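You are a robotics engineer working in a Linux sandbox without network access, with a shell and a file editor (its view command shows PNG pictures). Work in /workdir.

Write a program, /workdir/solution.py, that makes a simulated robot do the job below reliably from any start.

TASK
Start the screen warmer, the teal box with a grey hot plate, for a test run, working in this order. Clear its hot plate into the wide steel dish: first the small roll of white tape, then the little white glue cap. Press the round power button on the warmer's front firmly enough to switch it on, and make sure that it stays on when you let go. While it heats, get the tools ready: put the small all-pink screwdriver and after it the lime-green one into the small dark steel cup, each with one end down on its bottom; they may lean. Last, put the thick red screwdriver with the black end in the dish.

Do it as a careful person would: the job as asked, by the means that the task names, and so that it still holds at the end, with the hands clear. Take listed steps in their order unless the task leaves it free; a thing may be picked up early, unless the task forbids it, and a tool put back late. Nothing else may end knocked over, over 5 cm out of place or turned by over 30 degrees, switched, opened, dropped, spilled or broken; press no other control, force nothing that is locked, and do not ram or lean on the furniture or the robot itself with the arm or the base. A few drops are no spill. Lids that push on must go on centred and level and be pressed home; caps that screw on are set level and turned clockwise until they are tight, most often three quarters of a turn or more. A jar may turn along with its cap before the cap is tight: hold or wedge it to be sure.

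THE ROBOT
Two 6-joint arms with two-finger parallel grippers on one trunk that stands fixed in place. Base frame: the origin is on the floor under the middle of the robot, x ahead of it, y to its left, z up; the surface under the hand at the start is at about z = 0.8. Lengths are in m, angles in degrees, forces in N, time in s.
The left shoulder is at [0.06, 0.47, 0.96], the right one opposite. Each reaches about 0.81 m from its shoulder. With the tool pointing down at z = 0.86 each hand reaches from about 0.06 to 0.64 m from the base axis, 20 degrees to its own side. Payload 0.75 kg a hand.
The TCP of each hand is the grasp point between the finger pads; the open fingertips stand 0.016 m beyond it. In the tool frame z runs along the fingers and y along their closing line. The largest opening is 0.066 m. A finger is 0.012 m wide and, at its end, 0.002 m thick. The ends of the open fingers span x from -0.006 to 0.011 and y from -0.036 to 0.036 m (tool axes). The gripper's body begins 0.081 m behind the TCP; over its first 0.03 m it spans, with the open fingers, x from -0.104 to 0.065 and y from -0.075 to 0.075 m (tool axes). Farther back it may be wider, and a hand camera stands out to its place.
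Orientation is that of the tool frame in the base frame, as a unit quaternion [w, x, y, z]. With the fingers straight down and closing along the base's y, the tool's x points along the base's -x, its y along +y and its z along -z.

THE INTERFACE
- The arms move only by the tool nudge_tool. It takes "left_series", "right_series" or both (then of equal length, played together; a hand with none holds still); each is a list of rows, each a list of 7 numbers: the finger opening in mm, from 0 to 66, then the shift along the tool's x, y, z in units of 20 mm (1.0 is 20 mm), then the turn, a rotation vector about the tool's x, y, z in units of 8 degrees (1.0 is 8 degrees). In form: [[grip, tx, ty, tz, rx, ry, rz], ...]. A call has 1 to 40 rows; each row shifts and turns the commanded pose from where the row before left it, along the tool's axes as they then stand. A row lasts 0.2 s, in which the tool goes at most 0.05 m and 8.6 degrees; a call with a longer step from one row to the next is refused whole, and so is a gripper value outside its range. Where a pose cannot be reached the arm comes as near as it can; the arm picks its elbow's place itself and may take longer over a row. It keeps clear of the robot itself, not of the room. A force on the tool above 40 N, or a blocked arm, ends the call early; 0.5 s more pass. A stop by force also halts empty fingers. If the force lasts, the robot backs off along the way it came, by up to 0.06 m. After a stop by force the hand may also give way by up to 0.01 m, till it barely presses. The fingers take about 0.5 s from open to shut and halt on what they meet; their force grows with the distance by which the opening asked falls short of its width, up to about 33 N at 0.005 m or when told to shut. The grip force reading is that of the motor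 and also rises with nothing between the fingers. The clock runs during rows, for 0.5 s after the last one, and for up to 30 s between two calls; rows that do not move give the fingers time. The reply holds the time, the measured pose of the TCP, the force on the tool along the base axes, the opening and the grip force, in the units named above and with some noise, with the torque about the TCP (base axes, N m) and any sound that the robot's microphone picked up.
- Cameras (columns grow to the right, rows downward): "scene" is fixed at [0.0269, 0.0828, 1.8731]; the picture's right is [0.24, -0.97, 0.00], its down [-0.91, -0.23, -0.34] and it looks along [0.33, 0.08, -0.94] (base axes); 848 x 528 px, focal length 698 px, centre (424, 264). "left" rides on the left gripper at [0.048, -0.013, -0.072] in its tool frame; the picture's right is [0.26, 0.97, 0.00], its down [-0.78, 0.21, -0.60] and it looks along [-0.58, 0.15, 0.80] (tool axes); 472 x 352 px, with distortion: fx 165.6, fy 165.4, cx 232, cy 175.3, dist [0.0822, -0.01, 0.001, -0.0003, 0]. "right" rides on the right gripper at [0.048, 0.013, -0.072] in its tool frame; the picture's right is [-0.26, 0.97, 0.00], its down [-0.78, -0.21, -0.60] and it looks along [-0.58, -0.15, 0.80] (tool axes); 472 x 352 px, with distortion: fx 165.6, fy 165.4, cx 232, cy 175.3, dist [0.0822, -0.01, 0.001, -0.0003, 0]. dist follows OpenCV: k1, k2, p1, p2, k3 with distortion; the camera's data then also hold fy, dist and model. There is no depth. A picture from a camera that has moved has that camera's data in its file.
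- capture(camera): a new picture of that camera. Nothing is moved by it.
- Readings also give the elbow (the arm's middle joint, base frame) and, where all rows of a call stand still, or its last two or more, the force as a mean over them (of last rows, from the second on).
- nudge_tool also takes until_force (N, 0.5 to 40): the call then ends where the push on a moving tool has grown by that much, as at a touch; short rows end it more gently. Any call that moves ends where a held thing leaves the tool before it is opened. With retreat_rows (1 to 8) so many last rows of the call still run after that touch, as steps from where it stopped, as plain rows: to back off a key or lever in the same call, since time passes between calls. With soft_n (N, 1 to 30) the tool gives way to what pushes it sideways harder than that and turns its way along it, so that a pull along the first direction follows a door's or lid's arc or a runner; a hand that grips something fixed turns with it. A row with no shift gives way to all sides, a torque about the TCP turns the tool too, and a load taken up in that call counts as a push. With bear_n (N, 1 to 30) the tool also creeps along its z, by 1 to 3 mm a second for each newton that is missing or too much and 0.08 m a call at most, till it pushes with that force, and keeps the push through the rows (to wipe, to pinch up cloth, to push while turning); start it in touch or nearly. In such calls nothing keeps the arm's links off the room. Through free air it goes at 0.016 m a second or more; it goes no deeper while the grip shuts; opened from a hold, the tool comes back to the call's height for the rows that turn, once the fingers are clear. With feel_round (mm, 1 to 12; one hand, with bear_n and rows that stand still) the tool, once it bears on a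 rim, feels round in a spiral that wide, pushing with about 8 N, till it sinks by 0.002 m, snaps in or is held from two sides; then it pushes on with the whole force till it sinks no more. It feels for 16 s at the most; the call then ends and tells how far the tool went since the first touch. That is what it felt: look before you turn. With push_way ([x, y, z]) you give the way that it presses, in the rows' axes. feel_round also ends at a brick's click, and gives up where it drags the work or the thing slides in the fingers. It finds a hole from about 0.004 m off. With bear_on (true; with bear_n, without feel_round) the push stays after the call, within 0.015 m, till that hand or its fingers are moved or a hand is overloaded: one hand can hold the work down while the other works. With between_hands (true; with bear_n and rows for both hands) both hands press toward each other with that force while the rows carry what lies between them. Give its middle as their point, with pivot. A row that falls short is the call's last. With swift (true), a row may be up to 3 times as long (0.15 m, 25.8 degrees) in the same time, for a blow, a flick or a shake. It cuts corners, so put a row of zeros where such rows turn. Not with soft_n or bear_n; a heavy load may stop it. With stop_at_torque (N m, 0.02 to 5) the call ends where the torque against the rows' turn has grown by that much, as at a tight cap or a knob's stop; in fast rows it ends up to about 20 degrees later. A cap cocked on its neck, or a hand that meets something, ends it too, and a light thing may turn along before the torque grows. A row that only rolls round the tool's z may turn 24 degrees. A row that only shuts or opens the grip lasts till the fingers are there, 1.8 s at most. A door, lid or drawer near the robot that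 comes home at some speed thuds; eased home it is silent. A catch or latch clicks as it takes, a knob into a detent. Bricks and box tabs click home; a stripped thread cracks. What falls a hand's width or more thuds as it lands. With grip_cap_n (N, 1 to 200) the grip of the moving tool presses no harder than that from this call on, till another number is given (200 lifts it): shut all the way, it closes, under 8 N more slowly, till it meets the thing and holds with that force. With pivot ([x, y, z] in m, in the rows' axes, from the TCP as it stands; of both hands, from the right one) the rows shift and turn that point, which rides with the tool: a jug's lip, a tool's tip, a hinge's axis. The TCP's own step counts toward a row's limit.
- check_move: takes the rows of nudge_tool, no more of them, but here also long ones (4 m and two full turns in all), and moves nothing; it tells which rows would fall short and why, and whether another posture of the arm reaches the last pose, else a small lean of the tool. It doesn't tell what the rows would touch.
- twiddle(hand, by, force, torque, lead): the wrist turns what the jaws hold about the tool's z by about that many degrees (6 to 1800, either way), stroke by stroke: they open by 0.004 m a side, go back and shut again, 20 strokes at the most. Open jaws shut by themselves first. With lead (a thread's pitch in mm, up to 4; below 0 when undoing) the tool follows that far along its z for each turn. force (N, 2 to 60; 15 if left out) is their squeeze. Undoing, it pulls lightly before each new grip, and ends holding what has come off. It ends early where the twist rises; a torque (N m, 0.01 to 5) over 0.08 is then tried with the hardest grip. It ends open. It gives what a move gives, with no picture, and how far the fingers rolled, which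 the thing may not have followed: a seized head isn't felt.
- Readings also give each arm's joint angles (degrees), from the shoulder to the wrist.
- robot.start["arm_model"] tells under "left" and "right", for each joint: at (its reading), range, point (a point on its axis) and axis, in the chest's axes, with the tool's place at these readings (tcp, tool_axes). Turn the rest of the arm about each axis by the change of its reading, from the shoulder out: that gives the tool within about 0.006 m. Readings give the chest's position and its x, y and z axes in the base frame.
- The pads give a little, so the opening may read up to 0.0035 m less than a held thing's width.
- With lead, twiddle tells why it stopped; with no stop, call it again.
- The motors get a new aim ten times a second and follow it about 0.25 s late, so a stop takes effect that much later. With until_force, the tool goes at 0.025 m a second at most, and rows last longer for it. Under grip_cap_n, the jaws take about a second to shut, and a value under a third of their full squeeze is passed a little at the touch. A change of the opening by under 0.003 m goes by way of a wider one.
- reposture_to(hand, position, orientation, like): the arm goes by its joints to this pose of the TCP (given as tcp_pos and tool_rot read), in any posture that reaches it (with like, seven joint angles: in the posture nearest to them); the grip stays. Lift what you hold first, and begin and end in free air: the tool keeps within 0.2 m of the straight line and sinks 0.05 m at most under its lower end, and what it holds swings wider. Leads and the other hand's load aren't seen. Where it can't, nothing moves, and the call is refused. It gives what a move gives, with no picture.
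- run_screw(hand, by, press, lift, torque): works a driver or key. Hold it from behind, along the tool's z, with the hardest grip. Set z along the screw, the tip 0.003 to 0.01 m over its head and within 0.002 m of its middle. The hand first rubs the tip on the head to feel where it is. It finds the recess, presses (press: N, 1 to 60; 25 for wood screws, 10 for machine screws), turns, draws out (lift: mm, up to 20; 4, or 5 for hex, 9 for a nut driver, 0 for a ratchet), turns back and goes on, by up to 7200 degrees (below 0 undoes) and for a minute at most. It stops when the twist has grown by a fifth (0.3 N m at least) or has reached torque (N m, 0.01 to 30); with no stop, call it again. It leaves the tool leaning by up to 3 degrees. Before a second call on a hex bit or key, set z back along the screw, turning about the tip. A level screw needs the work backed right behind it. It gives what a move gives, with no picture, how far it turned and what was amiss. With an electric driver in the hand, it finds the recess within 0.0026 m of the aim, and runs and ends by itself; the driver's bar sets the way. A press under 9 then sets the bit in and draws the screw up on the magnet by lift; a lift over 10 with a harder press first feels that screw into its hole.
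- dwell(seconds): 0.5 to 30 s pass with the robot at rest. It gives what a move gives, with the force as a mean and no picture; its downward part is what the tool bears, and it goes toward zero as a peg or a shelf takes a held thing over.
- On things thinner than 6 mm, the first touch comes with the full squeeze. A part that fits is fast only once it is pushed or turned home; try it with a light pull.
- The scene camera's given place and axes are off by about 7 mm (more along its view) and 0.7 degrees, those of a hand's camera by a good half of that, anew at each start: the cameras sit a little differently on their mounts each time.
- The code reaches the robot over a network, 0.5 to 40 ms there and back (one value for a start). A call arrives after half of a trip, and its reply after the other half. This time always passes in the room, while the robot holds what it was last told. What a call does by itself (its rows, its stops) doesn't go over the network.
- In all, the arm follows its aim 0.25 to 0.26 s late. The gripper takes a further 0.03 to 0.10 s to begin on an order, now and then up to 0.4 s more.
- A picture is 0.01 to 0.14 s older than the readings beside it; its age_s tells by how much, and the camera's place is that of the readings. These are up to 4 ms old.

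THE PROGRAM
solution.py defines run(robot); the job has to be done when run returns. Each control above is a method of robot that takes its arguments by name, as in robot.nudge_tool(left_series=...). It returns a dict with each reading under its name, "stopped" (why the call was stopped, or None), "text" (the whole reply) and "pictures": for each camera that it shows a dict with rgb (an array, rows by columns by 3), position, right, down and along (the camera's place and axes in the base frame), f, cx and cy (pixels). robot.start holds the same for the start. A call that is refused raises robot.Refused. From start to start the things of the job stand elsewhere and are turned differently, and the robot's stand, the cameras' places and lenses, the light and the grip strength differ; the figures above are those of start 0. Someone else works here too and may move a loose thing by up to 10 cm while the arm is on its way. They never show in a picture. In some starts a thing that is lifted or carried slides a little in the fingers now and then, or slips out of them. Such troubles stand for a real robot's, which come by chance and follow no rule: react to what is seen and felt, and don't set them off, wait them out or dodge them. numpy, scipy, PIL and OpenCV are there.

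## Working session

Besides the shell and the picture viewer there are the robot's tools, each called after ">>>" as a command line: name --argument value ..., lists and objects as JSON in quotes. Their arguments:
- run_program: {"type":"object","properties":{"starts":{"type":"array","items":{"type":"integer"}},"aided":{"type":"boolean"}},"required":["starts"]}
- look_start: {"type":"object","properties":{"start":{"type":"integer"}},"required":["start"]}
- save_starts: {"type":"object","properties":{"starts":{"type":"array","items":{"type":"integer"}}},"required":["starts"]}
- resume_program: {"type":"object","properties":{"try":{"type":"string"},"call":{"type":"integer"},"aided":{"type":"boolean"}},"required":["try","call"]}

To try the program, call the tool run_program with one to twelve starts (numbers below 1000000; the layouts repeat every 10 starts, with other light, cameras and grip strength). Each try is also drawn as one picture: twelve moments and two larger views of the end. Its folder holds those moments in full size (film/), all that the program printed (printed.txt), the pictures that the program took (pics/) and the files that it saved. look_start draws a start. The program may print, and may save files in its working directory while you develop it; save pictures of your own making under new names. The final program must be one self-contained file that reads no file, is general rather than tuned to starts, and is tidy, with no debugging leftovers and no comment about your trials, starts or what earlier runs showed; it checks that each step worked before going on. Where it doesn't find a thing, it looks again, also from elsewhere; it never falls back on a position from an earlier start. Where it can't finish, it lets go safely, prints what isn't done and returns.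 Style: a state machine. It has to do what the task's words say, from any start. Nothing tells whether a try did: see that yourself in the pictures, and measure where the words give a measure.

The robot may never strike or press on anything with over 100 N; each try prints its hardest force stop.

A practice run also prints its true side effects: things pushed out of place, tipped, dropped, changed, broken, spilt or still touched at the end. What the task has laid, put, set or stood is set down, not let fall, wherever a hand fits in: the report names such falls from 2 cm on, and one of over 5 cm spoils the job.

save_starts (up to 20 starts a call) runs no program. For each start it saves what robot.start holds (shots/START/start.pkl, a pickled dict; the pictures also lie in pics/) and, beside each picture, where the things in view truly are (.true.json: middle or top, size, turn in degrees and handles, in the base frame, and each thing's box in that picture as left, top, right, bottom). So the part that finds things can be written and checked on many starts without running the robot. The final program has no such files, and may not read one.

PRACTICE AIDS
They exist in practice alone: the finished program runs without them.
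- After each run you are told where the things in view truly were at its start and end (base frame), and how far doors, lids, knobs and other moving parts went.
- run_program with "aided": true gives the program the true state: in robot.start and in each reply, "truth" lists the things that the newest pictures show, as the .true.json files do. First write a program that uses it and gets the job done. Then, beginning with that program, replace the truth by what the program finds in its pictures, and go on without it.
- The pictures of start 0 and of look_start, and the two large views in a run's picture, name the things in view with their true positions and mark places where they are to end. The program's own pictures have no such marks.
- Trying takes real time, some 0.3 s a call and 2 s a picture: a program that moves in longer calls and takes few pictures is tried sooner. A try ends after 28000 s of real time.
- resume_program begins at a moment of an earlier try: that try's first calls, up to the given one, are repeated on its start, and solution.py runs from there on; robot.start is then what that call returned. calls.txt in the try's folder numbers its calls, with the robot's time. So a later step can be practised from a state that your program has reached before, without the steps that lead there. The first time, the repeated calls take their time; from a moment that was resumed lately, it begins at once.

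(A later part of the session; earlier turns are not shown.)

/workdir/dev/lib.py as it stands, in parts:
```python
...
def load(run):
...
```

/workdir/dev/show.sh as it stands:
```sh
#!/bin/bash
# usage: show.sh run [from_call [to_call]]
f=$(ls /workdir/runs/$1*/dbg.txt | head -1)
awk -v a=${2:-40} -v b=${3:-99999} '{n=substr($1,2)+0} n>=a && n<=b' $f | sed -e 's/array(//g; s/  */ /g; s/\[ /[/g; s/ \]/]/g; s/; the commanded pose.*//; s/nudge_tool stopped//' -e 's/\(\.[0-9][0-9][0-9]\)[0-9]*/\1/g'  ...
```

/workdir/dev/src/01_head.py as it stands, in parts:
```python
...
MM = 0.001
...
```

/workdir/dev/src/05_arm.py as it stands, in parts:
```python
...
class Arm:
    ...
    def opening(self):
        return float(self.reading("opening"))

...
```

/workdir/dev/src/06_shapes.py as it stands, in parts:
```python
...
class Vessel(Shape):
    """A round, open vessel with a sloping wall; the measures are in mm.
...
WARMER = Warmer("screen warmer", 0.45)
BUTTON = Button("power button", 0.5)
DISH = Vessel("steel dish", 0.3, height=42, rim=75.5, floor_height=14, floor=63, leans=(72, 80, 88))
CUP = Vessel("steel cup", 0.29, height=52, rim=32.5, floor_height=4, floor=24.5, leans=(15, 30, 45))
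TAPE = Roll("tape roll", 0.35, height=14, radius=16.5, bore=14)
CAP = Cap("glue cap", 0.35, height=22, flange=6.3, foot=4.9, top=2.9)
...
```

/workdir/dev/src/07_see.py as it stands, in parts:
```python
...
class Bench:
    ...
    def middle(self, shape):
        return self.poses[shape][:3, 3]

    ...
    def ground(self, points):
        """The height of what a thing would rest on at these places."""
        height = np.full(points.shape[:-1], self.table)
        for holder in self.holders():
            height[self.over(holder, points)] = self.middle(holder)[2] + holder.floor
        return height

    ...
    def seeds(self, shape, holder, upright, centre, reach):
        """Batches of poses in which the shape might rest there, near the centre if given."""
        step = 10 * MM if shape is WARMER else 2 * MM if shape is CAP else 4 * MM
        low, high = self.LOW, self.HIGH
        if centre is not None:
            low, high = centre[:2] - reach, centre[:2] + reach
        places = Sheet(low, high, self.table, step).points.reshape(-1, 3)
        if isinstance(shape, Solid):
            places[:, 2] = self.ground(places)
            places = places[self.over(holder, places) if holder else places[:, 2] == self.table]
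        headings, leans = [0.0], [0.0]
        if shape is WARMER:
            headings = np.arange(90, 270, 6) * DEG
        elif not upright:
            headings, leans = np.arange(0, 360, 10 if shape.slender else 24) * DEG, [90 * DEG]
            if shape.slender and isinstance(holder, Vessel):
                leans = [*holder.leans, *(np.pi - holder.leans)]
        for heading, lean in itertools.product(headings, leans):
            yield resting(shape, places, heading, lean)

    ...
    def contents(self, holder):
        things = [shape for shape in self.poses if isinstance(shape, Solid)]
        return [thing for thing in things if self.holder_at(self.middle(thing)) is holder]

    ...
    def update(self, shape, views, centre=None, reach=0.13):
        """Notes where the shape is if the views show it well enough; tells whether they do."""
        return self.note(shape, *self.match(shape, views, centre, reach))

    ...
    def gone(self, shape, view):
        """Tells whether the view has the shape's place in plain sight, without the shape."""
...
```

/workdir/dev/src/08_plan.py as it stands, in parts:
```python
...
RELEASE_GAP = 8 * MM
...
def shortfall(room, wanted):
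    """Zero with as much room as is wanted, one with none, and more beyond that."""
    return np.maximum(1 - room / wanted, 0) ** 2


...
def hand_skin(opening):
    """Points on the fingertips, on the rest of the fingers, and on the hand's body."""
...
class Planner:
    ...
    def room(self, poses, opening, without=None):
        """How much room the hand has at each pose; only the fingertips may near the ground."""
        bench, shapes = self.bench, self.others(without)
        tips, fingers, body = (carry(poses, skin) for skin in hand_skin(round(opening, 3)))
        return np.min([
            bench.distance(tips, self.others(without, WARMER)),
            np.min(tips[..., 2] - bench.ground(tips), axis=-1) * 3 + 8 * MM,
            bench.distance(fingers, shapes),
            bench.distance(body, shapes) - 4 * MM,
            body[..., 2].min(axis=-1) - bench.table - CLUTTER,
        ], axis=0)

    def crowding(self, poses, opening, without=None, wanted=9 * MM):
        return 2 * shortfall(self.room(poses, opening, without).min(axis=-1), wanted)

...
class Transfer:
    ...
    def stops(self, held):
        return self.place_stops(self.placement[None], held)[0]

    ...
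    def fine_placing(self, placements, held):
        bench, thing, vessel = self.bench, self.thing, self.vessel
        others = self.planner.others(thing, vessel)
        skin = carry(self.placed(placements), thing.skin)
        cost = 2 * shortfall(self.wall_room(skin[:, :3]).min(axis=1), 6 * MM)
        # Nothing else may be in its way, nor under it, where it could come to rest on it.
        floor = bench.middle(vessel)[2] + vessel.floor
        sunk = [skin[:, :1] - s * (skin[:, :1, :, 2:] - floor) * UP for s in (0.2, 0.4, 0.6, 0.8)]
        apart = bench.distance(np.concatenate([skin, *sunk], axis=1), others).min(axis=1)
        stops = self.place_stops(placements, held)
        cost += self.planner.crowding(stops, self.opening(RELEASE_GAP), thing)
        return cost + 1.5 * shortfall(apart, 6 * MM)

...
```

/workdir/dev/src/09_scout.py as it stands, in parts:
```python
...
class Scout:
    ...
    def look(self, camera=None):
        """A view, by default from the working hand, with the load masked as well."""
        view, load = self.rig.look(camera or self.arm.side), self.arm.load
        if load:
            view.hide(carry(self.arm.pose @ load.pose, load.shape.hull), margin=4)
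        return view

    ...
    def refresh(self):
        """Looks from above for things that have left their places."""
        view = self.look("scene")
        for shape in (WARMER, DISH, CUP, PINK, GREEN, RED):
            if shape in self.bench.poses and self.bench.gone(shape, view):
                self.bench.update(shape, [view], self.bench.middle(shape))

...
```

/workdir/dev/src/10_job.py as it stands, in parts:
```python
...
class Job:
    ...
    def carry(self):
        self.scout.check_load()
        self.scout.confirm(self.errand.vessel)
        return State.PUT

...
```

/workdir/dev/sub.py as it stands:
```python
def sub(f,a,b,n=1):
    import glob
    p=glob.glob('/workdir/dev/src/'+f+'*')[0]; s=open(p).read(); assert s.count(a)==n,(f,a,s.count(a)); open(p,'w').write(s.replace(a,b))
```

```bash
cd /workdir && cat > /tmp/a.py <<'E'
import pickle,glob,numpy as np
for run in sorted(glob.glob('/workdir/runs/009*')+glob.glob('/workdir/runs/010*')+glob.glob('/workdir/runs/013*')):
    d=pickle.load(open(run+'/log.pkl','rb')); last={t['name']:np.array(t['centre']) for t in d['start']['truth']}; out=[]; first=dict(last)
    for i,(n,k,r) in enumerate(d['calls']):
        for t in r.get('truth',[]):
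            c=np.array(t['centre']); p=last.get(t['name'])
            if p is not None and np.linalg.norm(c-p)>0.012 and abs(c[2]-p[2])<0.003 and 'swivel' not in t['name'] and abs(c[2]-first.get(t['name'],c)[2])<0.003: out.append((i+1,t['name'][:14],p[:2].tolist(),c[:2].tolist()))
            last[t['name']]=c
    print(run.split('/')[-1],out)
E
python3 /tmp/a.py
```

```text
009_start0 [(65, 'rubber band', [0.593, -0.097], [0.673, 0.104]), (66, 'rubber band', [0.673, 0.104], [0.593, -0.097]), (66, 'rubber band', [0.593, -0.097], [0.673, 0.104]), (67, 'rubber band', [0.673, 0.104], [0.593, -0.097]), (67, 'rubber band', [0.593, -0.097], [0.673, 0.104]), (68, 'rubber band', [0.673, 0.104], [0.593, -0.097]), (68, 'rubber band', [0.593, -0.097], [0.673, 0.104]), (69, 'rubber band', [0.673, 0.104], [0.593, -0.097]), (69, 'rubber band', [0.593, -0.097], [0.673, 0.104]), (70, 'rubber band', [0.673, 0.104], [0.593, -0.097]), (70, 'rubber band', [0.593, -0.097], [0.673, 0.104]), (71, 'rubber band', [0.673, 0.104], [0.593, -0.097]), (71, 'rubber band', [0.593, -0.097], [0.673, 0.104]), (72, 'rubber band', [0.673, 0.104], [0.593, -0.097]), (72, 'rubber band', [0.593, -0.097], [0.673, 0.104]), (73, 'rubber band', [0.673, 0.104], [0.593, -0.097]), (73, 'rubber band', [0.593, -0.097], [0.673, 0.104]), (74, 'rubber band', [0.673, 0.104], [0.593, -0.097]), (74, 'rubber band', [0.593, -0.097], [0.673, 0.104]), (75, 'rubber band', [0.673, 0.104], [0.593, -0.097]), (75, 'rubber band', [0.593, -0.097], [0.673, 0.104]), (75, 'rubber band', [0.673, 0.104], [0.688, 0.16]), (76, 'rubber band', [0.688, 0.16], [0.673, 0.104]), (76, 'rubber band', [0.673, 0.104], [0.688, 0.16]), (76, 'rubber band', [0.688, 0.16], [0.593, -0.097]), (76, 'rubber band', [0.593, -0.097], [0.734, 0.123]), (77, 'rubber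 band', [0.734, 0.123], [0.673, 0.104]), (77, 'rubber band', [0.673, 0.104], [0.688, 0.16]), (77, 'rubber band', [0.688, 0.16], [0.593, -0.097]), (77, 'rubber band', [0.593, -0.097], [0.734, 0.123]), (78, 'rubber band', [0.734, 0.123], [0.673, 0.104]), (78, 'rubber band', [0.673, 0.104], [0.688, 0.16]), (78, 'rubber band', [0.688, 0.16], [0.593, -0.097]), (78, 'rubber band', [0.593, -0.097], [0.734, 0.123]), (80, 'rubber band', [0.734, 0.123], [0.593, -0.097]), (87, 'glue cap', [0.355, 0.58], [0.393, 0.672]), (123, 'rubber band', [0.593, -0.097], [0.673, 0.104]), (124, 'rubber band', [0.673, 0.104], [0.593, -0.097]), (124, 'rubber band', [0.593, -0.097], [0.673, 0.104]), (125, 'rubber band', [0.673, 0.104], [0.593, -0.097]), (125, 'rubber band', [0.593, -0.097], [0.673, 0.104]), (126, 'rubber band', [0.673, 0.104], [0.593, -0.097]), (126, 'rubber band', [0.593, -0.097], [0.673, 0.104]), (127, 'rubber band', [0.673, 0.104], [0.593, -0.097]), (127, 'rubber band', [0.593, -0.097], [0.673, 0.104]), (128, 'rubber band', [0.673, 0.104], [0.593, -0.097]), (128, 'rubber band', [0.593, -0.097], [0.673, 0.104]), (129, 'rubber band', [0.673, 0.104], [0.593, -0.097]), (129, 'rubber band', [0.593, -0.097], [0.673, 0.104]), (130, 'rubber band', [0.673, 0.104], [0.593, -0.097]), (130, 'rubber band', [0.593, -0.097], [0.673, 0.104]), (131, 'rubber band', [0.673, 0.104], [0.593, -0.097]), (131, 'rubber band', [0.593, -0.097], [0.673, 0.104]), (132, 'rubber band', [0.673, 0.104], [0.593, -0.097]), (132, 'rubber band', [0.593, -0.097], [0.673, 0.104]), (133, 'rubber band', [0.673, 0.104], [0.593, -0.097]), (134, 'rubber band', [0.593, -0.097], [0.673, 0.104]), (134, 'rubber band', [0.673, 0.104], [0.688, 0.16]), (134, 'rubber band', [0.688, 0.16], [0.734, 0.123]), (134, 'rubber band', [0.734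, 0.123], [0.593, -0.097]), (135, 'rubber band', [0.593, -0.097], [0.673, 0.104]), (135, 'rubber band', [0.673, 0.104], [0.688, 0.16]), (135, 'rubber band', [0.688, 0.16], [0.734, 0.123]), (135, 'rubber band', [0.734, 0.123], [0.593, -0.097]), (136, 'rubber band', [0.593, -0.097], [0.673, 0.104]), (136, 'rubber band', [0.673, 0.104], [0.688, 0.16]), (136, 'rubber band', [0.688, 0.16], [0.734, 0.123]), (136, 'rubber band', [0.734, 0.123], [0.593, -0.097]), (417, 'rubber band', [0.593, -0.097], [0.673, 0.104]), (418, 'rubber band', [0.673, 0.104], [0.593, -0.097]), (433, 'rubber band', [0.593, -0.097], [0.688, 0.16]), (433, 'rubber band', [0.688, 0.16], [0.593, -0.097]), (434, 'rubber band', [0.593, -0.097], [0.688, 0.16]), (434, 'rubber band', [0.688, 0.16], [0.593, -0.097]), (434, 'rubber band', [0.593, -0.097], [0.734, 0.123]), (435, 'rubber band', [0.734, 0.123], [0.688, 0.16]), (435, 'rubber band', [0.688, 0.16], [0.593, -0.097]), (435, 'rubber band', [0.593, -0.097], [0.734, 0.123]), (436, 'rubber band', [0.734, 0.123], [0.688, 0.16]), (436, 'rubber band', [0.688, 0.16], [0.593, -0.097]), (436, 'rubber band', [0.593, -0.097], [0.734, 0.123]), (438, 'rubber band', [0.734, 0.123], [0.593, -0.097])]
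009_start1 [(64, 'rubber band', [0.676, 0.245], [0.593, -0.097]), (67, 'rubber band', [0.593, -0.097], [0.673, 0.104]), (68, 'rubber band', [0.673, 0.104], [0.593, -0.097]), (68, 'rubber band', [0.593, -0.097], [0.673, 0.104]), (69, 'rubber band', [0.673, 0.104], [0.593, -0.097]), (69, 'rubber band', [0.593, -0.097], [0.673, 0.104]), (70, 'rubber band', [0.673, 0.104], [0.593, -0.097]), (70, 'rubber band', [0.593, -0.097], [0.673, 0.104]), (71, 'rubber band', [0.673, 0.104], [0.593, -0.097]), (71, 'rubber band', [0.593, -0.097], [0.673, 0.104]), (72, 'rubber band', [0.673, 0.104], [0.593, -0.097]), (72, 'rubber band', [0.593, -0.097], [0.673, 0.104]), (73, 'rubber band', [0.673, 0.104], [0.593, -0.097]), (73, 'rubber band', [0.593, -0.097], [0.673, 0.104]), (74, 'rubber band', [0.673, 0.104], [0.593, -0.097]), (74, 'rubber band', [0.593, -0.097], [0.673, 0.104]), (75, 'rubber band', [0.673, 0.104], [0.593, -0.097]), (75, 'rubber band', [0.593, -0.097], [0.673, 0.104]), (76, 'rubber band', [0.673, 0.104], [0.593, -0.097]), (76, 'rubber band', [0.593, -0.097], [0.673, 0.104]), (77, 'rubber band', [0.673, 0.104], [0.688, 0.16]), (77, 'rubber band', [0.688, 0.16], [0.734, 0.123]), (77, 'rubber band', [0.734, 0.123], [0.593, -0.097]), (78, 'rubber band', [0.593, -0.097], [0.673, 0.104]), (78, 'rubber band', [0.673, 0.104], [0.688, 0.16]), (78, 'rubber band', [0.688, 0.16], [0.734, 0.123]), (78, 'rubber band', [0.734, 0.123], [0.695, 0.195]), (79, 'rubber band', [0.695, 0.195], [0.673, 0.104]), (79, 'rubber band', [0.673, 0.104], [0.688, 0.16]), (79, 'rubber band', [0.688, 0.16], [0.734, 0.123]), (79, 'rubber band', [0.734, 0.123], [0.695, 0.195]), (80, 'rubber band', [0.695, 0.195], [0.673, 0.104]), (81, 'rubber band', [0.673, 0.104], [0.593, -0.097]), (107, 'rubber band', [0.593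, -0.097], [0.673, 0.104]), (108, 'rubber band', [0.673, 0.104], [0.593, -0.097]), (108, 'rubber band', [0.593, -0.097], [0.673, 0.104]), (109, 'rubber band', [0.673, 0.104], [0.593, -0.097]), (109, 'rubber band', [0.593, -0.097], [0.673, 0.104]), (110, 'rubber band', [0.673, 0.104], [0.593, -0.097]), (110, 'rubber band', [0.593, -0.097], [0.673, 0.104]), (111, 'rubber band', [0.673, 0.104], [0.593, -0.097]), (111, 'rubber band', [0.593, -0.097], [0.673, 0.104]), (112, 'rubber band', [0.673, 0.104], [0.593, -0.097]), (112, 'rubber band', [0.593, -0.097], [0.673, 0.104]), (113, 'rubber band', [0.673, 0.104], [0.593, -0.097]), (113, 'rubber band', [0.593, -0.097], [0.673, 0.104]), (114, 'rubber band', [0.673, 0.104], [0.593, -0.097]), (114, 'rubber band', [0.593, -0.097], [0.673, 0.104]), (115, 'rubber band', [0.673, 0.104], [0.593, -0.097]), (115, 'rubber band', [0.593, -0.097], [0.673, 0.104]), (116, 'rubber band', [0.673, 0.104], [0.593, -0.097]), (116, 'rubber band', [0.593, -0.097], [0.673, 0.104]), (117, 'rubber band', [0.673, 0.104], [0.593, -0.097]), (117, 'rubber band', [0.593, -0.097], [0.673, 0.104]), (118, 'rubber band', [0.673, 0.104], [0.593, -0.097]), (118, 'rubber band', [0.593, -0.097], [0.673, 0.104]), (119, 'rubber band', [0.673, 0.104], [0.688, 0.16]), (119, 'rubber band', [0.688, 0.16], [0.734, 0.123]), (120, 'rubber band', [0.734, 0.123], [0.673, 0.104]), (120, 'rubber band', [0.673, 0.104], [0.688, 0.16]), (120, 'rubber band', [0.688, 0.16], [0.734, 0.123]), (121, 'rubber band', [0.734, 0.123], [0.673, 0.104]), (121, 'rubber band', [0.673, 0.104], [0.688, 0.16]), (121, 'rubber band', [0.688, 0.16], [0.734, 0.123]), (122, 'rubber band', [0.734, 0.123], [0.673, 0.104]), (123, 'rubber band', [0.673, 0.104], [0.593, -0.097]), (278, 'rubber band', [0.593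, -0.097], [0.673, 0.104])]
009_start2 [(72, 'rubber band', [0.593, -0.097], [0.673, 0.104]), (73, 'rubber band', [0.673, 0.104], [0.593, -0.097]), (73, 'rubber band', [0.593, -0.097], [0.673, 0.104]), (74, 'rubber band', [0.673, 0.104], [0.593, -0.097]), (74, 'rubber band', [0.593, -0.097], [0.673, 0.104]), (75, 'rubber band', [0.673, 0.104], [0.593, -0.097]), (75, 'rubber band', [0.593, -0.097], [0.673, 0.104]), (76, 'rubber band', [0.673, 0.104], [0.593, -0.097]), (76, 'rubber band', [0.593, -0.097], [0.673, 0.104]), (77, 'rubber band', [0.673, 0.104], [0.593, -0.097]), (77, 'rubber band', [0.593, -0.097], [0.673, 0.104]), (78, 'rubber band', [0.673, 0.104], [0.593, -0.097]), (78, 'rubber band', [0.593, -0.097], [0.673, 0.104]), (79, 'rubber band', [0.673, 0.104], [0.593, -0.097]), (79, 'rubber band', [0.593, -0.097], [0.673, 0.104]), (80, 'rubber band', [0.673, 0.104], [0.593, -0.097]), (80, 'rubber band', [0.593, -0.097], [0.673, 0.104]), (81, 'rubber band', [0.673, 0.104], [0.593, -0.097]), (81, 'rubber band', [0.593, -0.097], [0.673, 0.104]), (82, 'rubber band', [0.673, 0.104], [0.593, -0.097]), (82, 'rubber band', [0.593, -0.097], [0.673, 0.104]), (83, 'rubber band', [0.673, 0.104], [0.688, 0.16]), (83, 'rubber band', [0.688, 0.16], [0.734, 0.123]), (84, 'rubber band', [0.734, 0.123], [0.673, 0.104]), (84, 'rubber band', [0.673, 0.104], [0.688, 0.16]), (84, 'rubber band', [0.688, 0.16], [0.734, 0.123]), (85, 'rubber band', [0.734, 0.123], [0.673, 0.104]), (85, 'rubber band', [0.673, 0.104], [0.688, 0.16]), (85, 'rubber band', [0.688, 0.16], [0.734, 0.123]), (87, 'rubber band', [0.734, 0.123], [0.593, -0.097]), (113, 'rubber band', [0.593, -0.097], [0.673, 0.104]), (114, 'rubber band', [0.673, 0.104], [0.593, -0.097]), (114, 'rubber band', [0.593, -0.097], [0.673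, 0.104]), (115, 'rubber band', [0.673, 0.104], [0.593, -0.097]), (115, 'rubber band', [0.593, -0.097], [0.673, 0.104]), (116, 'rubber band', [0.673, 0.104], [0.593, -0.097]), (116, 'rubber band', [0.593, -0.097], [0.673, 0.104]), (117, 'rubber band', [0.673, 0.104], [0.593, -0.097]), (117, 'rubber band', [0.593, -0.097], [0.673, 0.104]), (118, 'rubber band', [0.673, 0.104], [0.593, -0.097]), (118, 'rubber band', [0.593, -0.097], [0.673, 0.104]), (119, 'rubber band', [0.673, 0.104], [0.593, -0.097]), (119, 'rubber band', [0.593, -0.097], [0.673, 0.104]), (120, 'rubber band', [0.673, 0.104], [0.593, -0.097]), (120, 'rubber band', [0.593, -0.097], [0.673, 0.104]), (121, 'rubber band', [0.673, 0.104], [0.593, -0.097]), (121, 'rubber band', [0.593, -0.097], [0.673, 0.104]), (122, 'rubber band', [0.673, 0.104], [0.593, -0.097]), (122, 'rubber band', [0.593, -0.097], [0.673, 0.104]), (123, 'rubber band', [0.673, 0.104], [0.593, -0.097]), (123, 'rubber band', [0.593, -0.097], [0.673, 0.104]), (125, 'rubber band', [0.673, 0.104], [0.688, 0.16]), (126, 'rubber band', [0.688, 0.16], [0.673, 0.104]), (126, 'rubber band', [0.673, 0.104], [0.688, 0.16]), (127, 'rubber band', [0.688, 0.16], [0.673, 0.104]), (127, 'rubber band', [0.673, 0.104], [0.688, 0.16]), (129, 'rubber band', [0.688, 0.16], [0.593, -0.097]), (283, 'rubber band', [0.593, -0.097], [0.673, 0.104])]
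010_start2 [(74, 'rubber band', [0.593, -0.097], [0.673, 0.104]), (75, 'rubber band', [0.673, 0.104], [0.593, -0.097]), (75, 'rubber band', [0.593, -0.097], [0.673, 0.104]), (76, 'rubber band', [0.673, 0.104], [0.593, -0.097]), (76, 'rubber band', [0.593, -0.097], [0.673, 0.104]), (77, 'rubber band', [0.673, 0.104], [0.593, -0.097]), (77, 'rubber band', [0.593, -0.097], [0.673, 0.104]), (78, 'rubber band', [0.673, 0.104], [0.593, -0.097]), (78, 'rubber band', [0.593, -0.097], [0.673, 0.104]), (79, 'rubber band', [0.673, 0.104], [0.593, -0.097]), (79, 'rubber band', [0.593, -0.097], [0.673, 0.104]), (80, 'rubber band', [0.673, 0.104], [0.593, -0.097]), (80, 'rubber band', [0.593, -0.097], [0.673, 0.104]), (81, 'rubber band', [0.673, 0.104], [0.593, -0.097]), (81, 'rubber band', [0.593, -0.097], [0.673, 0.104]), (82, 'rubber band', [0.673, 0.104], [0.593, -0.097]), (82, 'rubber band', [0.593, -0.097], [0.673, 0.104]), (83, 'rubber band', [0.673, 0.104], [0.593, -0.097]), (83, 'rubber band', [0.593, -0.097], [0.673, 0.104]), (84, 'rubber band', [0.673, 0.104], [0.593, -0.097]), (84, 'rubber band', [0.593, -0.097], [0.673, 0.104]), (85, 'rubber band', [0.673, 0.104], [0.688, 0.16]), (85, 'rubber band', [0.688, 0.16], [0.734, 0.123]), (86, 'rubber band', [0.734, 0.123], [0.673, 0.104]), (86, 'rubber band', [0.673, 0.104], [0.688, 0.16]), (86, 'rubber band', [0.688, 0.16], [0.734, 0.123]), (87, 'rubber band', [0.734, 0.123], [0.673, 0.104]), (87, 'rubber band', [0.673, 0.104], [0.688, 0.16]), (87, 'rubber band', [0.688, 0.16], [0.734, 0.123]), (89, 'rubber band', [0.734, 0.123], [0.593, -0.097]), (133, 'rubber band', [0.593, -0.097], [0.673, 0.104]), (134, 'rubber band', [0.673, 0.104], [0.593, -0.097]), (134, 'rubber band', [0.593, -0.097], [0.673, 0.104]), (135, 'rubber band',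 [0.673, 0.104], [0.593, -0.097]), (135, 'rubber band', [0.593, -0.097], [0.673, 0.104]), (136, 'rubber band', [0.673, 0.104], [0.593, -0.097]), (136, 'rubber band', [0.593, -0.097], [0.673, 0.104]), (137, 'rubber band', [0.673, 0.104], [0.593, -0.097]), (137, 'rubber band', [0.593, -0.097], [0.673, 0.104]), (138, 'rubber band', [0.673, 0.104], [0.593, -0.097]), (138, 'rubber band', [0.593, -0.097], [0.673, 0.104]), (139, 'rubber band', [0.673, 0.104], [0.593, -0.097]), (139, 'rubber band', [0.593, -0.097], [0.673, 0.104]), (140, 'rubber band', [0.673, 0.104], [0.593, -0.097]), (140, 'rubber band', [0.593, -0.097], [0.673, 0.104]), (141, 'rubber band', [0.673, 0.104], [0.593, -0.097]), (141, 'rubber band', [0.593, -0.097], [0.673, 0.104]), (142, 'rubber band', [0.673, 0.104], [0.593, -0.097]), (142, 'rubber band', [0.593, -0.097], [0.673, 0.104]), (143, 'rubber band', [0.673, 0.104], [0.593, -0.097]), (143, 'rubber band', [0.593, -0.097], [0.673, 0.104]), (144, 'rubber band', [0.673, 0.104], [0.688, 0.16]), (145, 'rubber band', [0.688, 0.16], [0.673, 0.104]), (145, 'rubber band', [0.673, 0.104], [0.688, 0.16]), (146, 'rubber band', [0.688, 0.16], [0.673, 0.104]), (146, 'rubber band', [0.673, 0.104], [0.688, 0.16]), (148, 'rubber band', [0.688, 0.16], [0.593, -0.097])]
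010_start3 [(66, 'rubber band', [0.593, -0.097], [0.673, 0.104]), (67, 'rubber band', [0.673, 0.104], [0.593, -0.097]), (67, 'rubber band', [0.593, -0.097], [0.673, 0.104]), (68, 'rubber band', [0.673, 0.104], [0.593, -0.097]), (68, 'rubber band', [0.593, -0.097], [0.673, 0.104]), (69, 'rubber band', [0.673, 0.104], [0.593, -0.097]), (69, 'rubber band', [0.593, -0.097], [0.673, 0.104]), (70, 'rubber band', [0.673, 0.104], [0.593, -0.097]), (70, 'rubber band', [0.593, -0.097], [0.673, 0.104]), (71, 'rubber band', [0.673, 0.104], [0.593, -0.097]), (71, 'rubber band', [0.593, -0.097], [0.673, 0.104]), (72, 'rubber band', [0.673, 0.104], [0.593, -0.097]), (72, 'rubber band', [0.593, -0.097], [0.673, 0.104]), (73, 'rubber band', [0.673, 0.104], [0.593, -0.097]), (73, 'rubber band', [0.593, -0.097], [0.673, 0.104]), (74, 'rubber band', [0.673, 0.104], [0.593, -0.097]), (74, 'rubber band', [0.593, -0.097], [0.673, 0.104]), (75, 'rubber band', [0.673, 0.104], [0.593, -0.097]), (75, 'rubber band', [0.593, -0.097], [0.673, 0.104]), (76, 'rubber band', [0.673, 0.104], [0.593, -0.097]), (76, 'rubber band', [0.593, -0.097], [0.673, 0.104]), (77, 'rubber band', [0.673, 0.104], [0.593, -0.097]), (77, 'rubber band', [0.593, -0.097], [0.673, 0.104]), (78, 'rubber band', [0.673, 0.104], [0.593, -0.097]), (78, 'rubber band', [0.593, -0.097], [0.673, 0.104]), (79, 'rubber band', [0.673, 0.104], [0.593, -0.097]), (79, 'rubber band', [0.593, -0.097], [0.673, 0.104]), (80, 'rubber band', [0.673, 0.104], [0.688, 0.16]), (80, 'rubber band', [0.688, 0.16], [0.734, 0.123]), (80, 'rubber band', [0.734, 0.123], [0.593, -0.097]), (80, 'rubber band', [0.593, -0.097], [0.695, 0.195]), (81, 'rubber band', [0.695, 0.195], [0.673, 0.104]), (81, 'rubber band', [0.673, 0.104], [0.688, 0.16]), (81, 'rubber band',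 [0.688, 0.16], [0.734, 0.123]), (81, 'rubber band', [0.734, 0.123], [0.593, -0.097]), (81, 'rubber band', [0.593, -0.097], [0.695, 0.195]), (82, 'rubber band', [0.695, 0.195], [0.673, 0.104]), (82, 'rubber band', [0.673, 0.104], [0.688, 0.16]), (82, 'rubber band', [0.688, 0.16], [0.734, 0.123]), (82, 'rubber band', [0.734, 0.123], [0.593, -0.097]), (82, 'rubber band', [0.593, -0.097], [0.695, 0.195]), (84, 'rubber band', [0.695, 0.195], [0.593, -0.097]), (110, 'rubber band', [0.593, -0.097], [0.673, 0.104]), (111, 'rubber band', [0.673, 0.104], [0.593, -0.097]), (111, 'rubber band', [0.593, -0.097], [0.673, 0.104]), (112, 'rubber band', [0.673, 0.104], [0.593, -0.097]), (112, 'rubber band', [0.593, -0.097], [0.673, 0.104]), (113, 'rubber band', [0.673, 0.104], [0.593, -0.097]), (113, 'rubber band', [0.593, -0.097], [0.673, 0.104]), (114, 'rubber band', [0.673, 0.104], [0.593, -0.097]), (114, 'rubber band', [0.593, -0.097], [0.673, 0.104]), (115, 'rubber band', [0.673, 0.104], [0.593, -0.097]), (115, 'rubber band', [0.593, -0.097], [0.673, 0.104]), (116, 'rubber band', [0.673, 0.104], [0.593, -0.097]), (116, 'rubber band', [0.593, -0.097], [0.673, 0.104]), (117, 'rubber band', [0.673, 0.104], [0.593, -0.097]), (117, 'rubber band', [0.593, -0.097], [0.673, 0.104]), (118, 'rubber band', [0.673, 0.104], [0.593, -0.097]), (118, 'rubber band', [0.593, -0.097], [0.673, 0.104]), (119, 'rubber band', [0.673, 0.104], [0.593, -0.097]), (119, 'rubber band', [0.593, -0.097], [0.673, 0.104]), (120, 'rubber band', [0.673, 0.104], [0.593, -0.097]), (120, 'rubber band', [0.593, -0.097], [0.673, 0.104]), (121, 'rubber band', [0.673, 0.104], [0.593, -0.097]), (121, 'rubber band', [0.593, -0.097], [0.673, 0.104]), (122, 'rubber band', [0.673, 0.104], [0.593, -0.097]), (122, 'rubber band',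 [0.593, -0.097], [0.673, 0.104]), (123, 'rubber band', [0.673, 0.104], [0.593, -0.097]), (123, 'rubber band', [0.593, -0.097], [0.673, 0.104]), (124, 'rubber band', [0.673, 0.104], [0.593, -0.097]), (124, 'rubber band', [0.593, -0.097], [0.673, 0.104]), (125, 'rubber band', [0.673, 0.104], [0.593, -0.097]), (125, 'rubber band', [0.593, -0.097], [0.673, 0.104]), (126, 'rubber band', [0.673, 0.104], [0.593, -0.097]), (126, 'rubber band', [0.593, -0.097], [0.673, 0.104]), (127, 'rubber band', [0.673, 0.104], [0.593, -0.097]), (127, 'rubber band', [0.593, -0.097], [0.673, 0.104]), (128, 'rubber band', [0.673, 0.104], [0.593, -0.097]), (128, 'rubber band', [0.593, -0.097], [0.673, 0.104]), (129, 'rubber band', [0.673, 0.104], [0.593, -0.097]), (129, 'rubber band', [0.593, -0.097], [0.673, 0.104]), (130, 'rubber band', [0.673, 0.104], [0.593, -0.097]), (130, 'rubber band', [0.593, -0.097], [0.673, 0.104]), (131, 'rubber band', [0.673, 0.104], [0.593, -0.097]), (131, 'rubber band', [0.593, -0.097], [0.673, 0.104]), (132, 'rubber band', [0.673, 0.104], [0.593, -0.097]), (132, 'rubber band', [0.593, -0.097], [0.673, 0.104]), (133, 'rubber band', [0.673, 0.104], [0.593, -0.097]), (133, 'rubber band', [0.593, -0.097], [0.673, 0.104]), (134, 'rubber band', [0.673, 0.104], [0.593, -0.097]), (134, 'rubber band', [0.593, -0.097], [0.673, 0.104]), (135, 'rubber band', [0.673, 0.104], [0.593, -0.097]), (135, 'rubber band', [0.593, -0.097], [0.673, 0.104]), (136, 'rubber band', [0.673, 0.104], [0.593, -0.097]), (137, 'rubber band', [0.593, -0.097], [0.673, 0.104]), (137, 'rubber band', [0.673, 0.104], [0.593, -0.097]), (138, 'rubber band', [0.593, -0.097], [0.673, 0.104]), (138, 'rubber band', [0.673, 0.104], [0.593, -0.097]), (139, 'rubber band', [0.593, -0.097], [0.673, 0.104]), (139,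 'rubber band', [0.673, 0.104], [0.688, 0.16]), (139, 'rubber band', [0.688, 0.16], [0.734, 0.123]), (140, 'rubber band', [0.734, 0.123], [0.673, 0.104]), (140, 'rubber band', [0.673, 0.104], [0.688, 0.16]), (140, 'rubber band', [0.688, 0.16], [0.734, 0.123]), (141, 'rubber band', [0.734, 0.123], [0.673, 0.104]), (141, 'rubber band', [0.673, 0.104], [0.688, 0.16]), (141, 'rubber band', [0.688, 0.16], [0.734, 0.123]), (142, 'rubber band', [0.734, 0.123], [0.673, 0.104]), (144, 'rubber band', [0.673, 0.104], [0.593, -0.097]), (144, 'rubber band', [0.593, -0.097], [0.673, 0.104]), (145, 'rubber band', [0.673, 0.104], [0.593, -0.097]), (145, 'rubber band', [0.593, -0.097], [0.673, 0.104]), (146, 'rubber band', [0.673, 0.104], [0.593, -0.097]), (146, 'rubber band', [0.593, -0.097], [0.673, 0.104]), (150, 'rubber band', [0.673, 0.104], [0.593, -0.097]), (295, 'rubber band', [0.593, -0.097], [0.673, 0.104])]
< truncated lines 6-10 >
...06, 'rubber band', [0.593, -0.097], [0.673, 0.104]), (107, 'rubber band', [0.673, 0.104], [0.593, -0.097]), (107, 'rubber band', [0.593, -0.097], [0.673, 0.104]), (108, 'rubber band', [0.673, 0.104], [0.593, -0.097]), (108, 'rubber band', [0.593, -0.097], [0.673, 0.104]), (109, 'rubber band', [0.673, 0.104], [0.593, -0.097]), (109, 'rubber band', [0.593, -0.097], [0.673, 0.104]), (110, 'rubber band', [0.673, 0.104], [0.593, -0.097]), (110, 'rubber band', [0.593, -0.097], [0.673, 0.104]), (111, 'rubber band', [0.673, 0.104], [0.593, -0.097]), (111, 'rubber band', [0.593, -0.097], [0.673, 0.104]), (112, 'rubber band', [0.673, 0.104], [0.593, -0.097]), (112, 'rubber band', [0.593, -0.097], [0.673, 0.104]), (113, 'rubber band', [0.673, 0.104], [0.593, -0.097]), (114, 'rubber band', [0.593, -0.097], [0.673, 0.104]), (114, 'rubber band', [0.673, 0.104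], [0.688, 0.16]), (115, 'rubber band', [0.688, 0.16], [0.673, 0.104]), (115, 'rubber band', [0.673, 0.104], [0.688, 0.16]), (116, 'rubber band', [0.688, 0.16], [0.673, 0.104]), (116, 'rubber band', [0.673, 0.104], [0.688, 0.16]), (118, 'rubber band', [0.688, 0.16], [0.593, -0.097])]
013_start8 [(66, 'rubber band', [0.593, -0.097], [0.673, 0.104]), (67, 'rubber band', [0.673, 0.104], [0.593, -0.097]), (67, 'rubber band', [0.593, -0.097], [0.673, 0.104]), (68, 'rubber band', [0.673, 0.104], [0.593, -0.097]), (68, 'rubber band', [0.593, -0.097], [0.673, 0.104]), (69, 'rubber band', [0.673, 0.104], [0.593, -0.097]), (69, 'rubber band', [0.593, -0.097], [0.673, 0.104]), (70, 'rubber band', [0.673, 0.104], [0.593, -0.097]), (70, 'rubber band', [0.593, -0.097], [0.673, 0.104]), (71, 'rubber band', [0.673, 0.104], [0.593, -0.097]), (71, 'rubber band', [0.593, -0.097], [0.673, 0.104]), (72, 'rubber band', [0.673, 0.104], [0.593, -0.097]), (72, 'rubber band', [0.593, -0.097], [0.673, 0.104]), (73, 'rubber band', [0.673, 0.104], [0.593, -0.097]), (73, 'rubber band', [0.593, -0.097], [0.673, 0.104]), (74, 'rubber band', [0.673, 0.104], [0.593, -0.097]), (74, 'rubber band', [0.593, -0.097], [0.673, 0.104]), (75, 'rubber band', [0.673, 0.104], [0.593, -0.097]), (75, 'rubber band', [0.593, -0.097], [0.673, 0.104]), (76, 'rubber band', [0.673, 0.104], [0.593, -0.097]), (76, 'rubber band', [0.593, -0.097], [0.673, 0.104]), (77, 'rubber band', [0.673, 0.104], [0.593, -0.097]), (77, 'rubber band', [0.593, -0.097], [0.673, 0.104]), (78, 'rubber band', [0.673, 0.104], [0.593, -0.097]), (78, 'rubber band', [0.593, -0.097], [0.673, 0.104]), (79, 'rubber band', [0.673, 0.104], [0.734, 0.123]), (79, 'rubber band', [0.734, 0.123], [0.593, -0.097]), (80, 'rubber band', [0.593, -0.097], [0.673, 0.104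]), (80, 'rubber band', [0.673, 0.104], [0.734, 0.123]), (80, 'rubber band', [0.734, 0.123], [0.593, -0.097]), (80, 'rubber band', [0.593, -0.097], [0.695, 0.195]), (81, 'rubber band', [0.695, 0.195], [0.673, 0.104]), (81, 'rubber band', [0.673, 0.104], [0.734, 0.123]), (81, 'rubber band', [0.734, 0.123], [0.593, -0.097]), (81, 'rubber band', [0.593, -0.097], [0.695, 0.195]), (82, 'rubber band', [0.695, 0.195], [0.593, -0.097]), (82, 'rubber band', [0.593, -0.097], [0.695, 0.195]), (83, 'rubber band', [0.695, 0.195], [0.593, -0.097]), (107, 'rubber band', [0.593, -0.097], [0.673, 0.104]), (108, 'rubber band', [0.673, 0.104], [0.593, -0.097]), (108, 'rubber band', [0.593, -0.097], [0.673, 0.104]), (109, 'rubber band', [0.673, 0.104], [0.593, -0.097]), (109, 'rubber band', [0.593, -0.097], [0.673, 0.104]), (110, 'rubber band', [0.673, 0.104], [0.593, -0.097]), (110, 'rubber band', [0.593, -0.097], [0.673, 0.104]), (111, 'rubber band', [0.673, 0.104], [0.593, -0.097]), (111, 'rubber band', [0.593, -0.097], [0.673, 0.104]), (112, 'rubber band', [0.673, 0.104], [0.593, -0.097]), (112, 'rubber band', [0.593, -0.097], [0.673, 0.104]), (113, 'rubber band', [0.673, 0.104], [0.593, -0.097]), (113, 'rubber band', [0.593, -0.097], [0.673, 0.104]), (114, 'rubber band', [0.673, 0.104], [0.593, -0.097]), (115, 'rubber band', [0.593, -0.097], [0.673, 0.104]), (115, 'rubber band', [0.673, 0.104], [0.734, 0.123]), (115, 'rubber band', [0.734, 0.123], [0.593, -0.097]), (115, 'rubber band', [0.593, -0.097], [0.695, 0.195]), (116, 'rubber band', [0.695, 0.195], [0.673, 0.104]), (116, 'rubber band', [0.673, 0.104], [0.734, 0.123]), (116, 'rubber band', [0.734, 0.123], [0.593, -0.097]), (116, 'rubber band', [0.593, -0.097], [0.695, 0.195]), (117, 'rubber band', [0.695, 0.195], [0.673, 0.104]),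 (117, 'rubber band', [0.673, 0.104], [0.734, 0.123]), (117, 'rubber band', [0.734, 0.123], [0.593, -0.097]), (117, 'rubber band', [0.593, -0.097], [0.695, 0.195]), (118, 'rubber band', [0.695, 0.195], [0.734, 0.123]), (119, 'rubber band', [0.734, 0.123], [0.593, -0.097]), (301, 'rubber band', [0.593, -0.097], [0.673, 0.104])]
013_start9 [(28, 'rubber band', [0.593, -0.097], [0.676, 0.245]), (79, 'rubber band', [0.676, 0.245], [0.593, -0.097]), (82, 'rubber band', [0.593, -0.097], [0.673, 0.104]), (83, 'rubber band', [0.673, 0.104], [0.593, -0.097]), (83, 'rubber band', [0.593, -0.097], [0.673, 0.104]), (84, 'rubber band', [0.673, 0.104], [0.593, -0.097]), (84, 'rubber band', [0.593, -0.097], [0.673, 0.104]), (85, 'rubber band', [0.673, 0.104], [0.593, -0.097]), (85, 'rubber band', [0.593, -0.097], [0.673, 0.104]), (86, 'rubber band', [0.673, 0.104], [0.593, -0.097]), (86, 'rubber band', [0.593, -0.097], [0.673, 0.104]), (87, 'rubber band', [0.673, 0.104], [0.593, -0.097]), (87, 'rubber band', [0.593, -0.097], [0.673, 0.104]), (88, 'rubber band', [0.673, 0.104], [0.593, -0.097]), (88, 'rubber band', [0.593, -0.097], [0.673, 0.104]), (89, 'rubber band', [0.673, 0.104], [0.593, -0.097]), (89, 'rubber band', [0.593, -0.097], [0.673, 0.104]), (90, 'rubber band', [0.673, 0.104], [0.593, -0.097]), (90, 'rubber band', [0.593, -0.097], [0.673, 0.104]), (91, 'rubber band', [0.673, 0.104], [0.593, -0.097]), (91, 'rubber band', [0.593, -0.097], [0.673, 0.104]), (92, 'rubber band', [0.673, 0.104], [0.593, -0.097]), (92, 'rubber band', [0.593, -0.097], [0.673, 0.104]), (93, 'rubber band', [0.673, 0.104], [0.734, 0.123]), (93, 'rubber band', [0.734, 0.123], [0.593, -0.097]), (93, 'rubber band', [0.593, -0.097], [0.695, 0.195]), (94, 'rubber band', [0.695, 0.195], [0.673, 0.104]), (94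, 'rubber band', [0.673, 0.104], [0.734, 0.123]), (94, 'rubber band', [0.734, 0.123], [0.593, -0.097]), (94, 'rubber band', [0.593, -0.097], [0.695, 0.195]), (95, 'rubber band', [0.695, 0.195], [0.673, 0.104]), (95, 'rubber band', [0.673, 0.104], [0.734, 0.123]), (95, 'rubber band', [0.734, 0.123], [0.593, -0.097]), (95, 'rubber band', [0.593, -0.097], [0.695, 0.195]), (96, 'rubber band', [0.695, 0.195], [0.688, 0.16]), (97, 'rubber band', [0.688, 0.16], [0.593, -0.097]), (120, 'rubber band', [0.593, -0.097], [0.673, 0.104]), (121, 'rubber band', [0.673, 0.104], [0.593, -0.097]), (121, 'rubber band', [0.593, -0.097], [0.673, 0.104]), (122, 'rubber band', [0.673, 0.104], [0.593, -0.097]), (122, 'rubber band', [0.593, -0.097], [0.673, 0.104]), (123, 'rubber band', [0.673, 0.104], [0.593, -0.097]), (123, 'rubber band', [0.593, -0.097], [0.673, 0.104]), (123, 'rubber band', [0.673, 0.104], [0.734, 0.123]), (124, 'rubber band', [0.734, 0.123], [0.593, -0.097]), (124, 'rubber band', [0.593, -0.097], [0.673, 0.104]), (124, 'rubber band', [0.673, 0.104], [0.734, 0.123]), (125, 'rubber band', [0.734, 0.123], [0.593, -0.097]), (125, 'rubber band', [0.593, -0.097], [0.673, 0.104]), (125, 'rubber band', [0.673, 0.104], [0.734, 0.123]), (126, 'rubber band', [0.734, 0.123], [0.593, -0.097]), (126, 'rubber band', [0.593, -0.097], [0.673, 0.104]), (126, 'rubber band', [0.673, 0.104], [0.734, 0.123]), (127, 'rubber band', [0.734, 0.123], [0.593, -0.097]), (127, 'rubber band', [0.593, -0.097], [0.673, 0.104]), (127, 'rubber band', [0.673, 0.104], [0.734, 0.123]), (128, 'rubber band', [0.734, 0.123], [0.593, -0.097]), (128, 'rubber band', [0.593, -0.097], [0.673, 0.104]), (128, 'rubber band', [0.673, 0.104], [0.734, 0.123]), (129, 'rubber band', [0.734, 0.123], [0.593, -0.097]), (129, 'rubber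 band', [0.593, -0.097], [0.673, 0.104]), (129, 'rubber band', [0.673, 0.104], [0.734, 0.123]), (130, 'rubber band', [0.734, 0.123], [0.593, -0.097]), (130, 'rubber band', [0.593, -0.097], [0.673, 0.104]), (130, 'rubber band', [0.673, 0.104], [0.734, 0.123]), (131, 'rubber band', [0.734, 0.123], [0.593, -0.097]), (131, 'rubber band', [0.593, -0.097], [0.673, 0.104]), (131, 'rubber band', [0.673, 0.104], [0.734, 0.123]), (132, 'rubber band', [0.734, 0.123], [0.673, 0.104]), (132, 'rubber band', [0.673, 0.104], [0.593, -0.097]), (132, 'rubber band', [0.593, -0.097], [0.734, 0.123]), (133, 'rubber band', [0.734, 0.123], [0.673, 0.104]), (133, 'rubber band', [0.673, 0.104], [0.734, 0.123]), (133, 'rubber band', [0.734, 0.123], [0.593, -0.097]), (133, 'rubber band', [0.593, -0.097], [0.695, 0.195]), (134, 'rubber band', [0.695, 0.195], [0.673, 0.104]), (134, 'rubber band', [0.673, 0.104], [0.734, 0.123]), (134, 'rubber band', [0.734, 0.123], [0.593, -0.097]), (134, 'rubber band', [0.593, -0.097], [0.695, 0.195]), (135, 'rubber band', [0.695, 0.195], [0.673, 0.104]), (135, 'rubber band', [0.673, 0.104], [0.734, 0.123]), (135, 'rubber band', [0.734, 0.123], [0.593, -0.097]), (135, 'rubber band', [0.593, -0.097], [0.695, 0.195]), (136, 'rubber band', [0.695, 0.195], [0.593, -0.097])]
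```

```bash
cd /workdir && sed -i "s/and 'swivel' not in t\['name'\]/and any(w in t['name'] for w in ('screwdriver','cap','tape','dish','cup','warmer')) and 'swivel' not in t['name']/; s/,out)$/,out[:4])/" /tmp/a.py && python3 /tmp/a.py | cut -c1-260
```

```text
009_start0 [(87, 'glue cap', [0.355, 0.58], [0.393, 0.672])]
009_start1 []
009_start2 []
010_start2 []
010_start3 []
010_start4 []
010_start5 []
013_start13 []
013_start6 []
013_start7 []
013_start8 []
013_start9 []
```

```bash
cd /workdir && cat > /tmp/e.py <<'E'
exec(open('/workdir/dev/sub.py').read())
sub('06','''DISH = Vessel("steel dish", 0.3, height=42, rim=75.5, floor_height=14, floor=63, leans=(72, 80, 88))
CUP = Vessel("steel cup", 0.29, height=52, rim=32.5, floor_height=4, floor=24.5, leans=(15, 30, 45))
''','''DISH = Vessel("steel dish", 0.3, 42, 75.5, 14, 63, leans=(72, 80, 88, 92, 100, 108))
CUP = Vessel("steel cup", 0.29, 52, 32.5, 4, 24.5, leans=(15, 30, 45))
''')
sub('07','leans = [*holder.leans, *(np.pi - holder.leans)]','leans = holder.leans')
sub('09','''            if shape in self.bench.poses and self.bench.gone(shape, view):
                self.bench.update(shape, [view], self.bench.middle(shape))''','''            if shape in bench.poses and shape not in stowed and bench.gone(shape, view):
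                bench.update(shape, [view], bench.middle(shape))''')
sub('09','''        view = self.look("scene")
        for shape in (WARMER, DISH''','''        bench, view = self.bench, self.look("scene")
        stowed = bench.contents(DISH) + bench.contents(CUP)
        for shape in (WARMER, DISH''')
sub('08','''        """How much room the hand has at each pose; only the fingertips may near the ground."""''','''        """How much room the hand has at each pose; the fingertips may be near the ground."""''')
sub('08','''            np.min(tips[..., 2] - bench.ground(tips), axis=-1) * 3 + 8 * MM,
''','')
sub('08','''        cost += self.planner.crowding(stops, self.opening(RELEASE_GAP), thing)
''','''        opening = self.opening(RELEASE_GAP)
        cost += self.planner.crowding(stops, opening, thing)
        tips = carry(stops[:, 0], hand_skin(round(opening, 3))[0])
        cost += 2 * shortfall(tips[..., 2].min(axis=1) - floor + 2.7 * MM, 3 * MM)
''')
E
python3 /tmp/e.py; dev/show.sh 013_start8 0 99999 'step|moved|viewpoint|gone' | awk '/FIND pink/{f=1} f' | head -64
```

```text
[143 334s] ===== FIND pink screwdriver
[149 349s] match pink screwdriver on None 0.6 ([0.497, -0.230, 0.807]), [0.15, 0.99, -0.02])) [52, 53, 54]
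[149 349s] in place pink screwdriver 0.6 [-0.573 0.601 -0.426]
[149 349s] ===== PICK pink screwdriver
[149 349s] plans [0.59 0.56]
[149 349s] grasp [17.868 91.459 0.070] place [-1.685 -16.585 86.987 35.552 -1.706]
[153 367s] follow pink screwdriver 0.62 [0.034 -0.739 0.] [55]
[155 369s] follow pink screwdriver 0.63 [0.078 -0.228 0.] [56]
[160 376s] gripped 0.010 0.012 20.6
[161 378s] ===== CARRY pink screwdriver
[162 378s] load pink screwdriver 0.53 0.010 [-1.252 -0.355 0.726 0. -9.142 -0.208] 57
[165 382s] follow steel cup 0.64 [0.120 -0.929 0.] [58]
[165 382s] ===== PUT pink screwdriver
[165 382s] replan 1.39 [-16.339 -11.938 35.881 42.218 -0.064]
[168 395s] load pink screwdriver 0.58 0.010 [0.382 -0.181 -0.649 0. -1.262 -0.232] 60
[168 395s] replan 1.9 [-16.654 -12.967 37.352 44.193 -0.378]
[170 398s] load pink screwdriver 0.58 0.010 [-0.122 -0.207 -0.494 0. -1.399 -0.262] 61
[170 398s] replan 2.52 [-17.261 -13.011 37.131 45.359 -0.601]
[172 401s] load pink screwdriver 0.58 0.010 [0.095 -0.229 0.63 -0. 0.364 -0.531] 62
[181 415s] ===== CHECK pink screwdriver
[189 431s] match steel cup on None 0.53 ([0.385, 0.125, 0.824]), [0., 0., 1.])) [64, 65, 66]
[189 431s] in place steel cup 0.53 [0.348 1.169 -0.225]
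[189 431s] match pink screwdriver on steel cup 0.51 ([0.400, 0.134, 0.847]), [-0.57, -0.44, -0.7])) [64, 65]
[189 431s] CHECK pink screwdriver True True
[189 431s] ===== NEXT pink screwdriver
[190 431s] match pink screwdriver on steel cup 0.4 ([0.383, 0.127, 0.859]), [0.08, 0.22, 0.97])) [67]
[190 431s] in place pink screwdriver 0.22 [0.022 -0.724 0.698]
[190 431s] ===== FIND lime-green screwdriver
[197 458s] match lime-green screwdriver on None 0.54 ([0.379, 0.233 , 0.806]), [-0.81, -0.58, 0.04])) [68, 69, 70]
[197 458s] in place lime-green screwdriver 0.57 [-0.329 0.077 -1.952]
[197 458s] ===== PICK lime-green screwdriver
[197 458s] plans [2.87 2.76]
[197 458s] grasp [32.976 41.595 -0.769] place [3.336 16.675 -67.152 31.569 2.710]
[203 488s] follow lime-green screwdriver 0.5 [4.138 4.025 0.] [71]
[205 490s] follow lime-green screwdriver 0.46 [1.922 2.019 0.] [72]
[210 498s] gripped 0.009 0.013 23.7
[211 500s] ===== CARRY lime-green screwdriver
[212 500s] load lime-green screwdriver 0.23 0.009 [-1.535 0.372 -3.060 0. -2.647 0.498] 73
[215 503s] follow steel cup 0.52 [0.255 0.455 0.] [74]
[215 503s] ===== PUT lime-green screwdriver
[215 503s] replan 2.46 [3.975 16.911 -70.295 32.297 2.259]
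[217 510s] load lime-green screwdriver 0.21 0.009 [-0.799 -0.150 -1.937 -0. -0.662 -0.031] 76
[224 524s] ===== CHECK lime-green screwdriver
[232 541s] match steel cup on None 0.34 ([0.393, 0.119, 0.823]), [0., 0., 1.])) [78, 79, 80]
[232 541s] in place steel cup 0.3 [7.615 -6.275 -1.276]
[232 541s] match pink screwdriver on steel cup 0.49 ([0.409, 0.124, 0.845]), [0.58, 0.35, 0.74])) [78, 79]
[232 541s] in place pink screwdriver 0.24 [5.247 1.542 3.910]
[232 541s] CHECK pink screwdriver True True
[232 541s] match lime-green screwdriver on steel cup 0.53 ([0.396, 0.095, 0.856]), [0.25, -0.56, 0.79])) [78, 79]
[232 541s] CHECK lime-green screwdriver True False
[232 541s] SETBACK the lime-green screwdriver is not seen resting in the steel cup
[232 541s] ===== RECOVER lime-green screwdriver
[237 549s] ===== NEXT lime-green screwdriver
[238 549s] match pink screwdriver on steel cup 0.4 ([0.417, 0.129, 0.852]), [0.31, 0.29, 0.91])) [81]
[238 549s] in place pink screwdriver 0.33 [0.106 1.821 -0.188]
[238 549s] ===== FIND lime-green screwdriver
[243 559s] match lime-green screwdriver on steel cup 0.49 ([0.397, 0.094, 0.854]), [0.37, -0.56, 0.74])) [82, 83, 84]
[243 559s] in place lime-green screwdriver 0.57 [0.441 0.489 -0.176]
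[243 559s] ===== PICK lime-green screwdriver
[243 559s] plans [0.5 0.5 1.42 1.43]
[243 559s] grasp [19.608 41.025 -2.632] place [-16.181 4.172 -50.100 30.517 -4.006]
[247 583s] follow lime-green screwdriver 0.61 [0.404 -0.653 0.] [85]
[249 585s] follow lime-green screwdriver 0.62 [-0.158 0.388 0.] [86]
[253 591s] gripped 0.011 0.013 23.1
```

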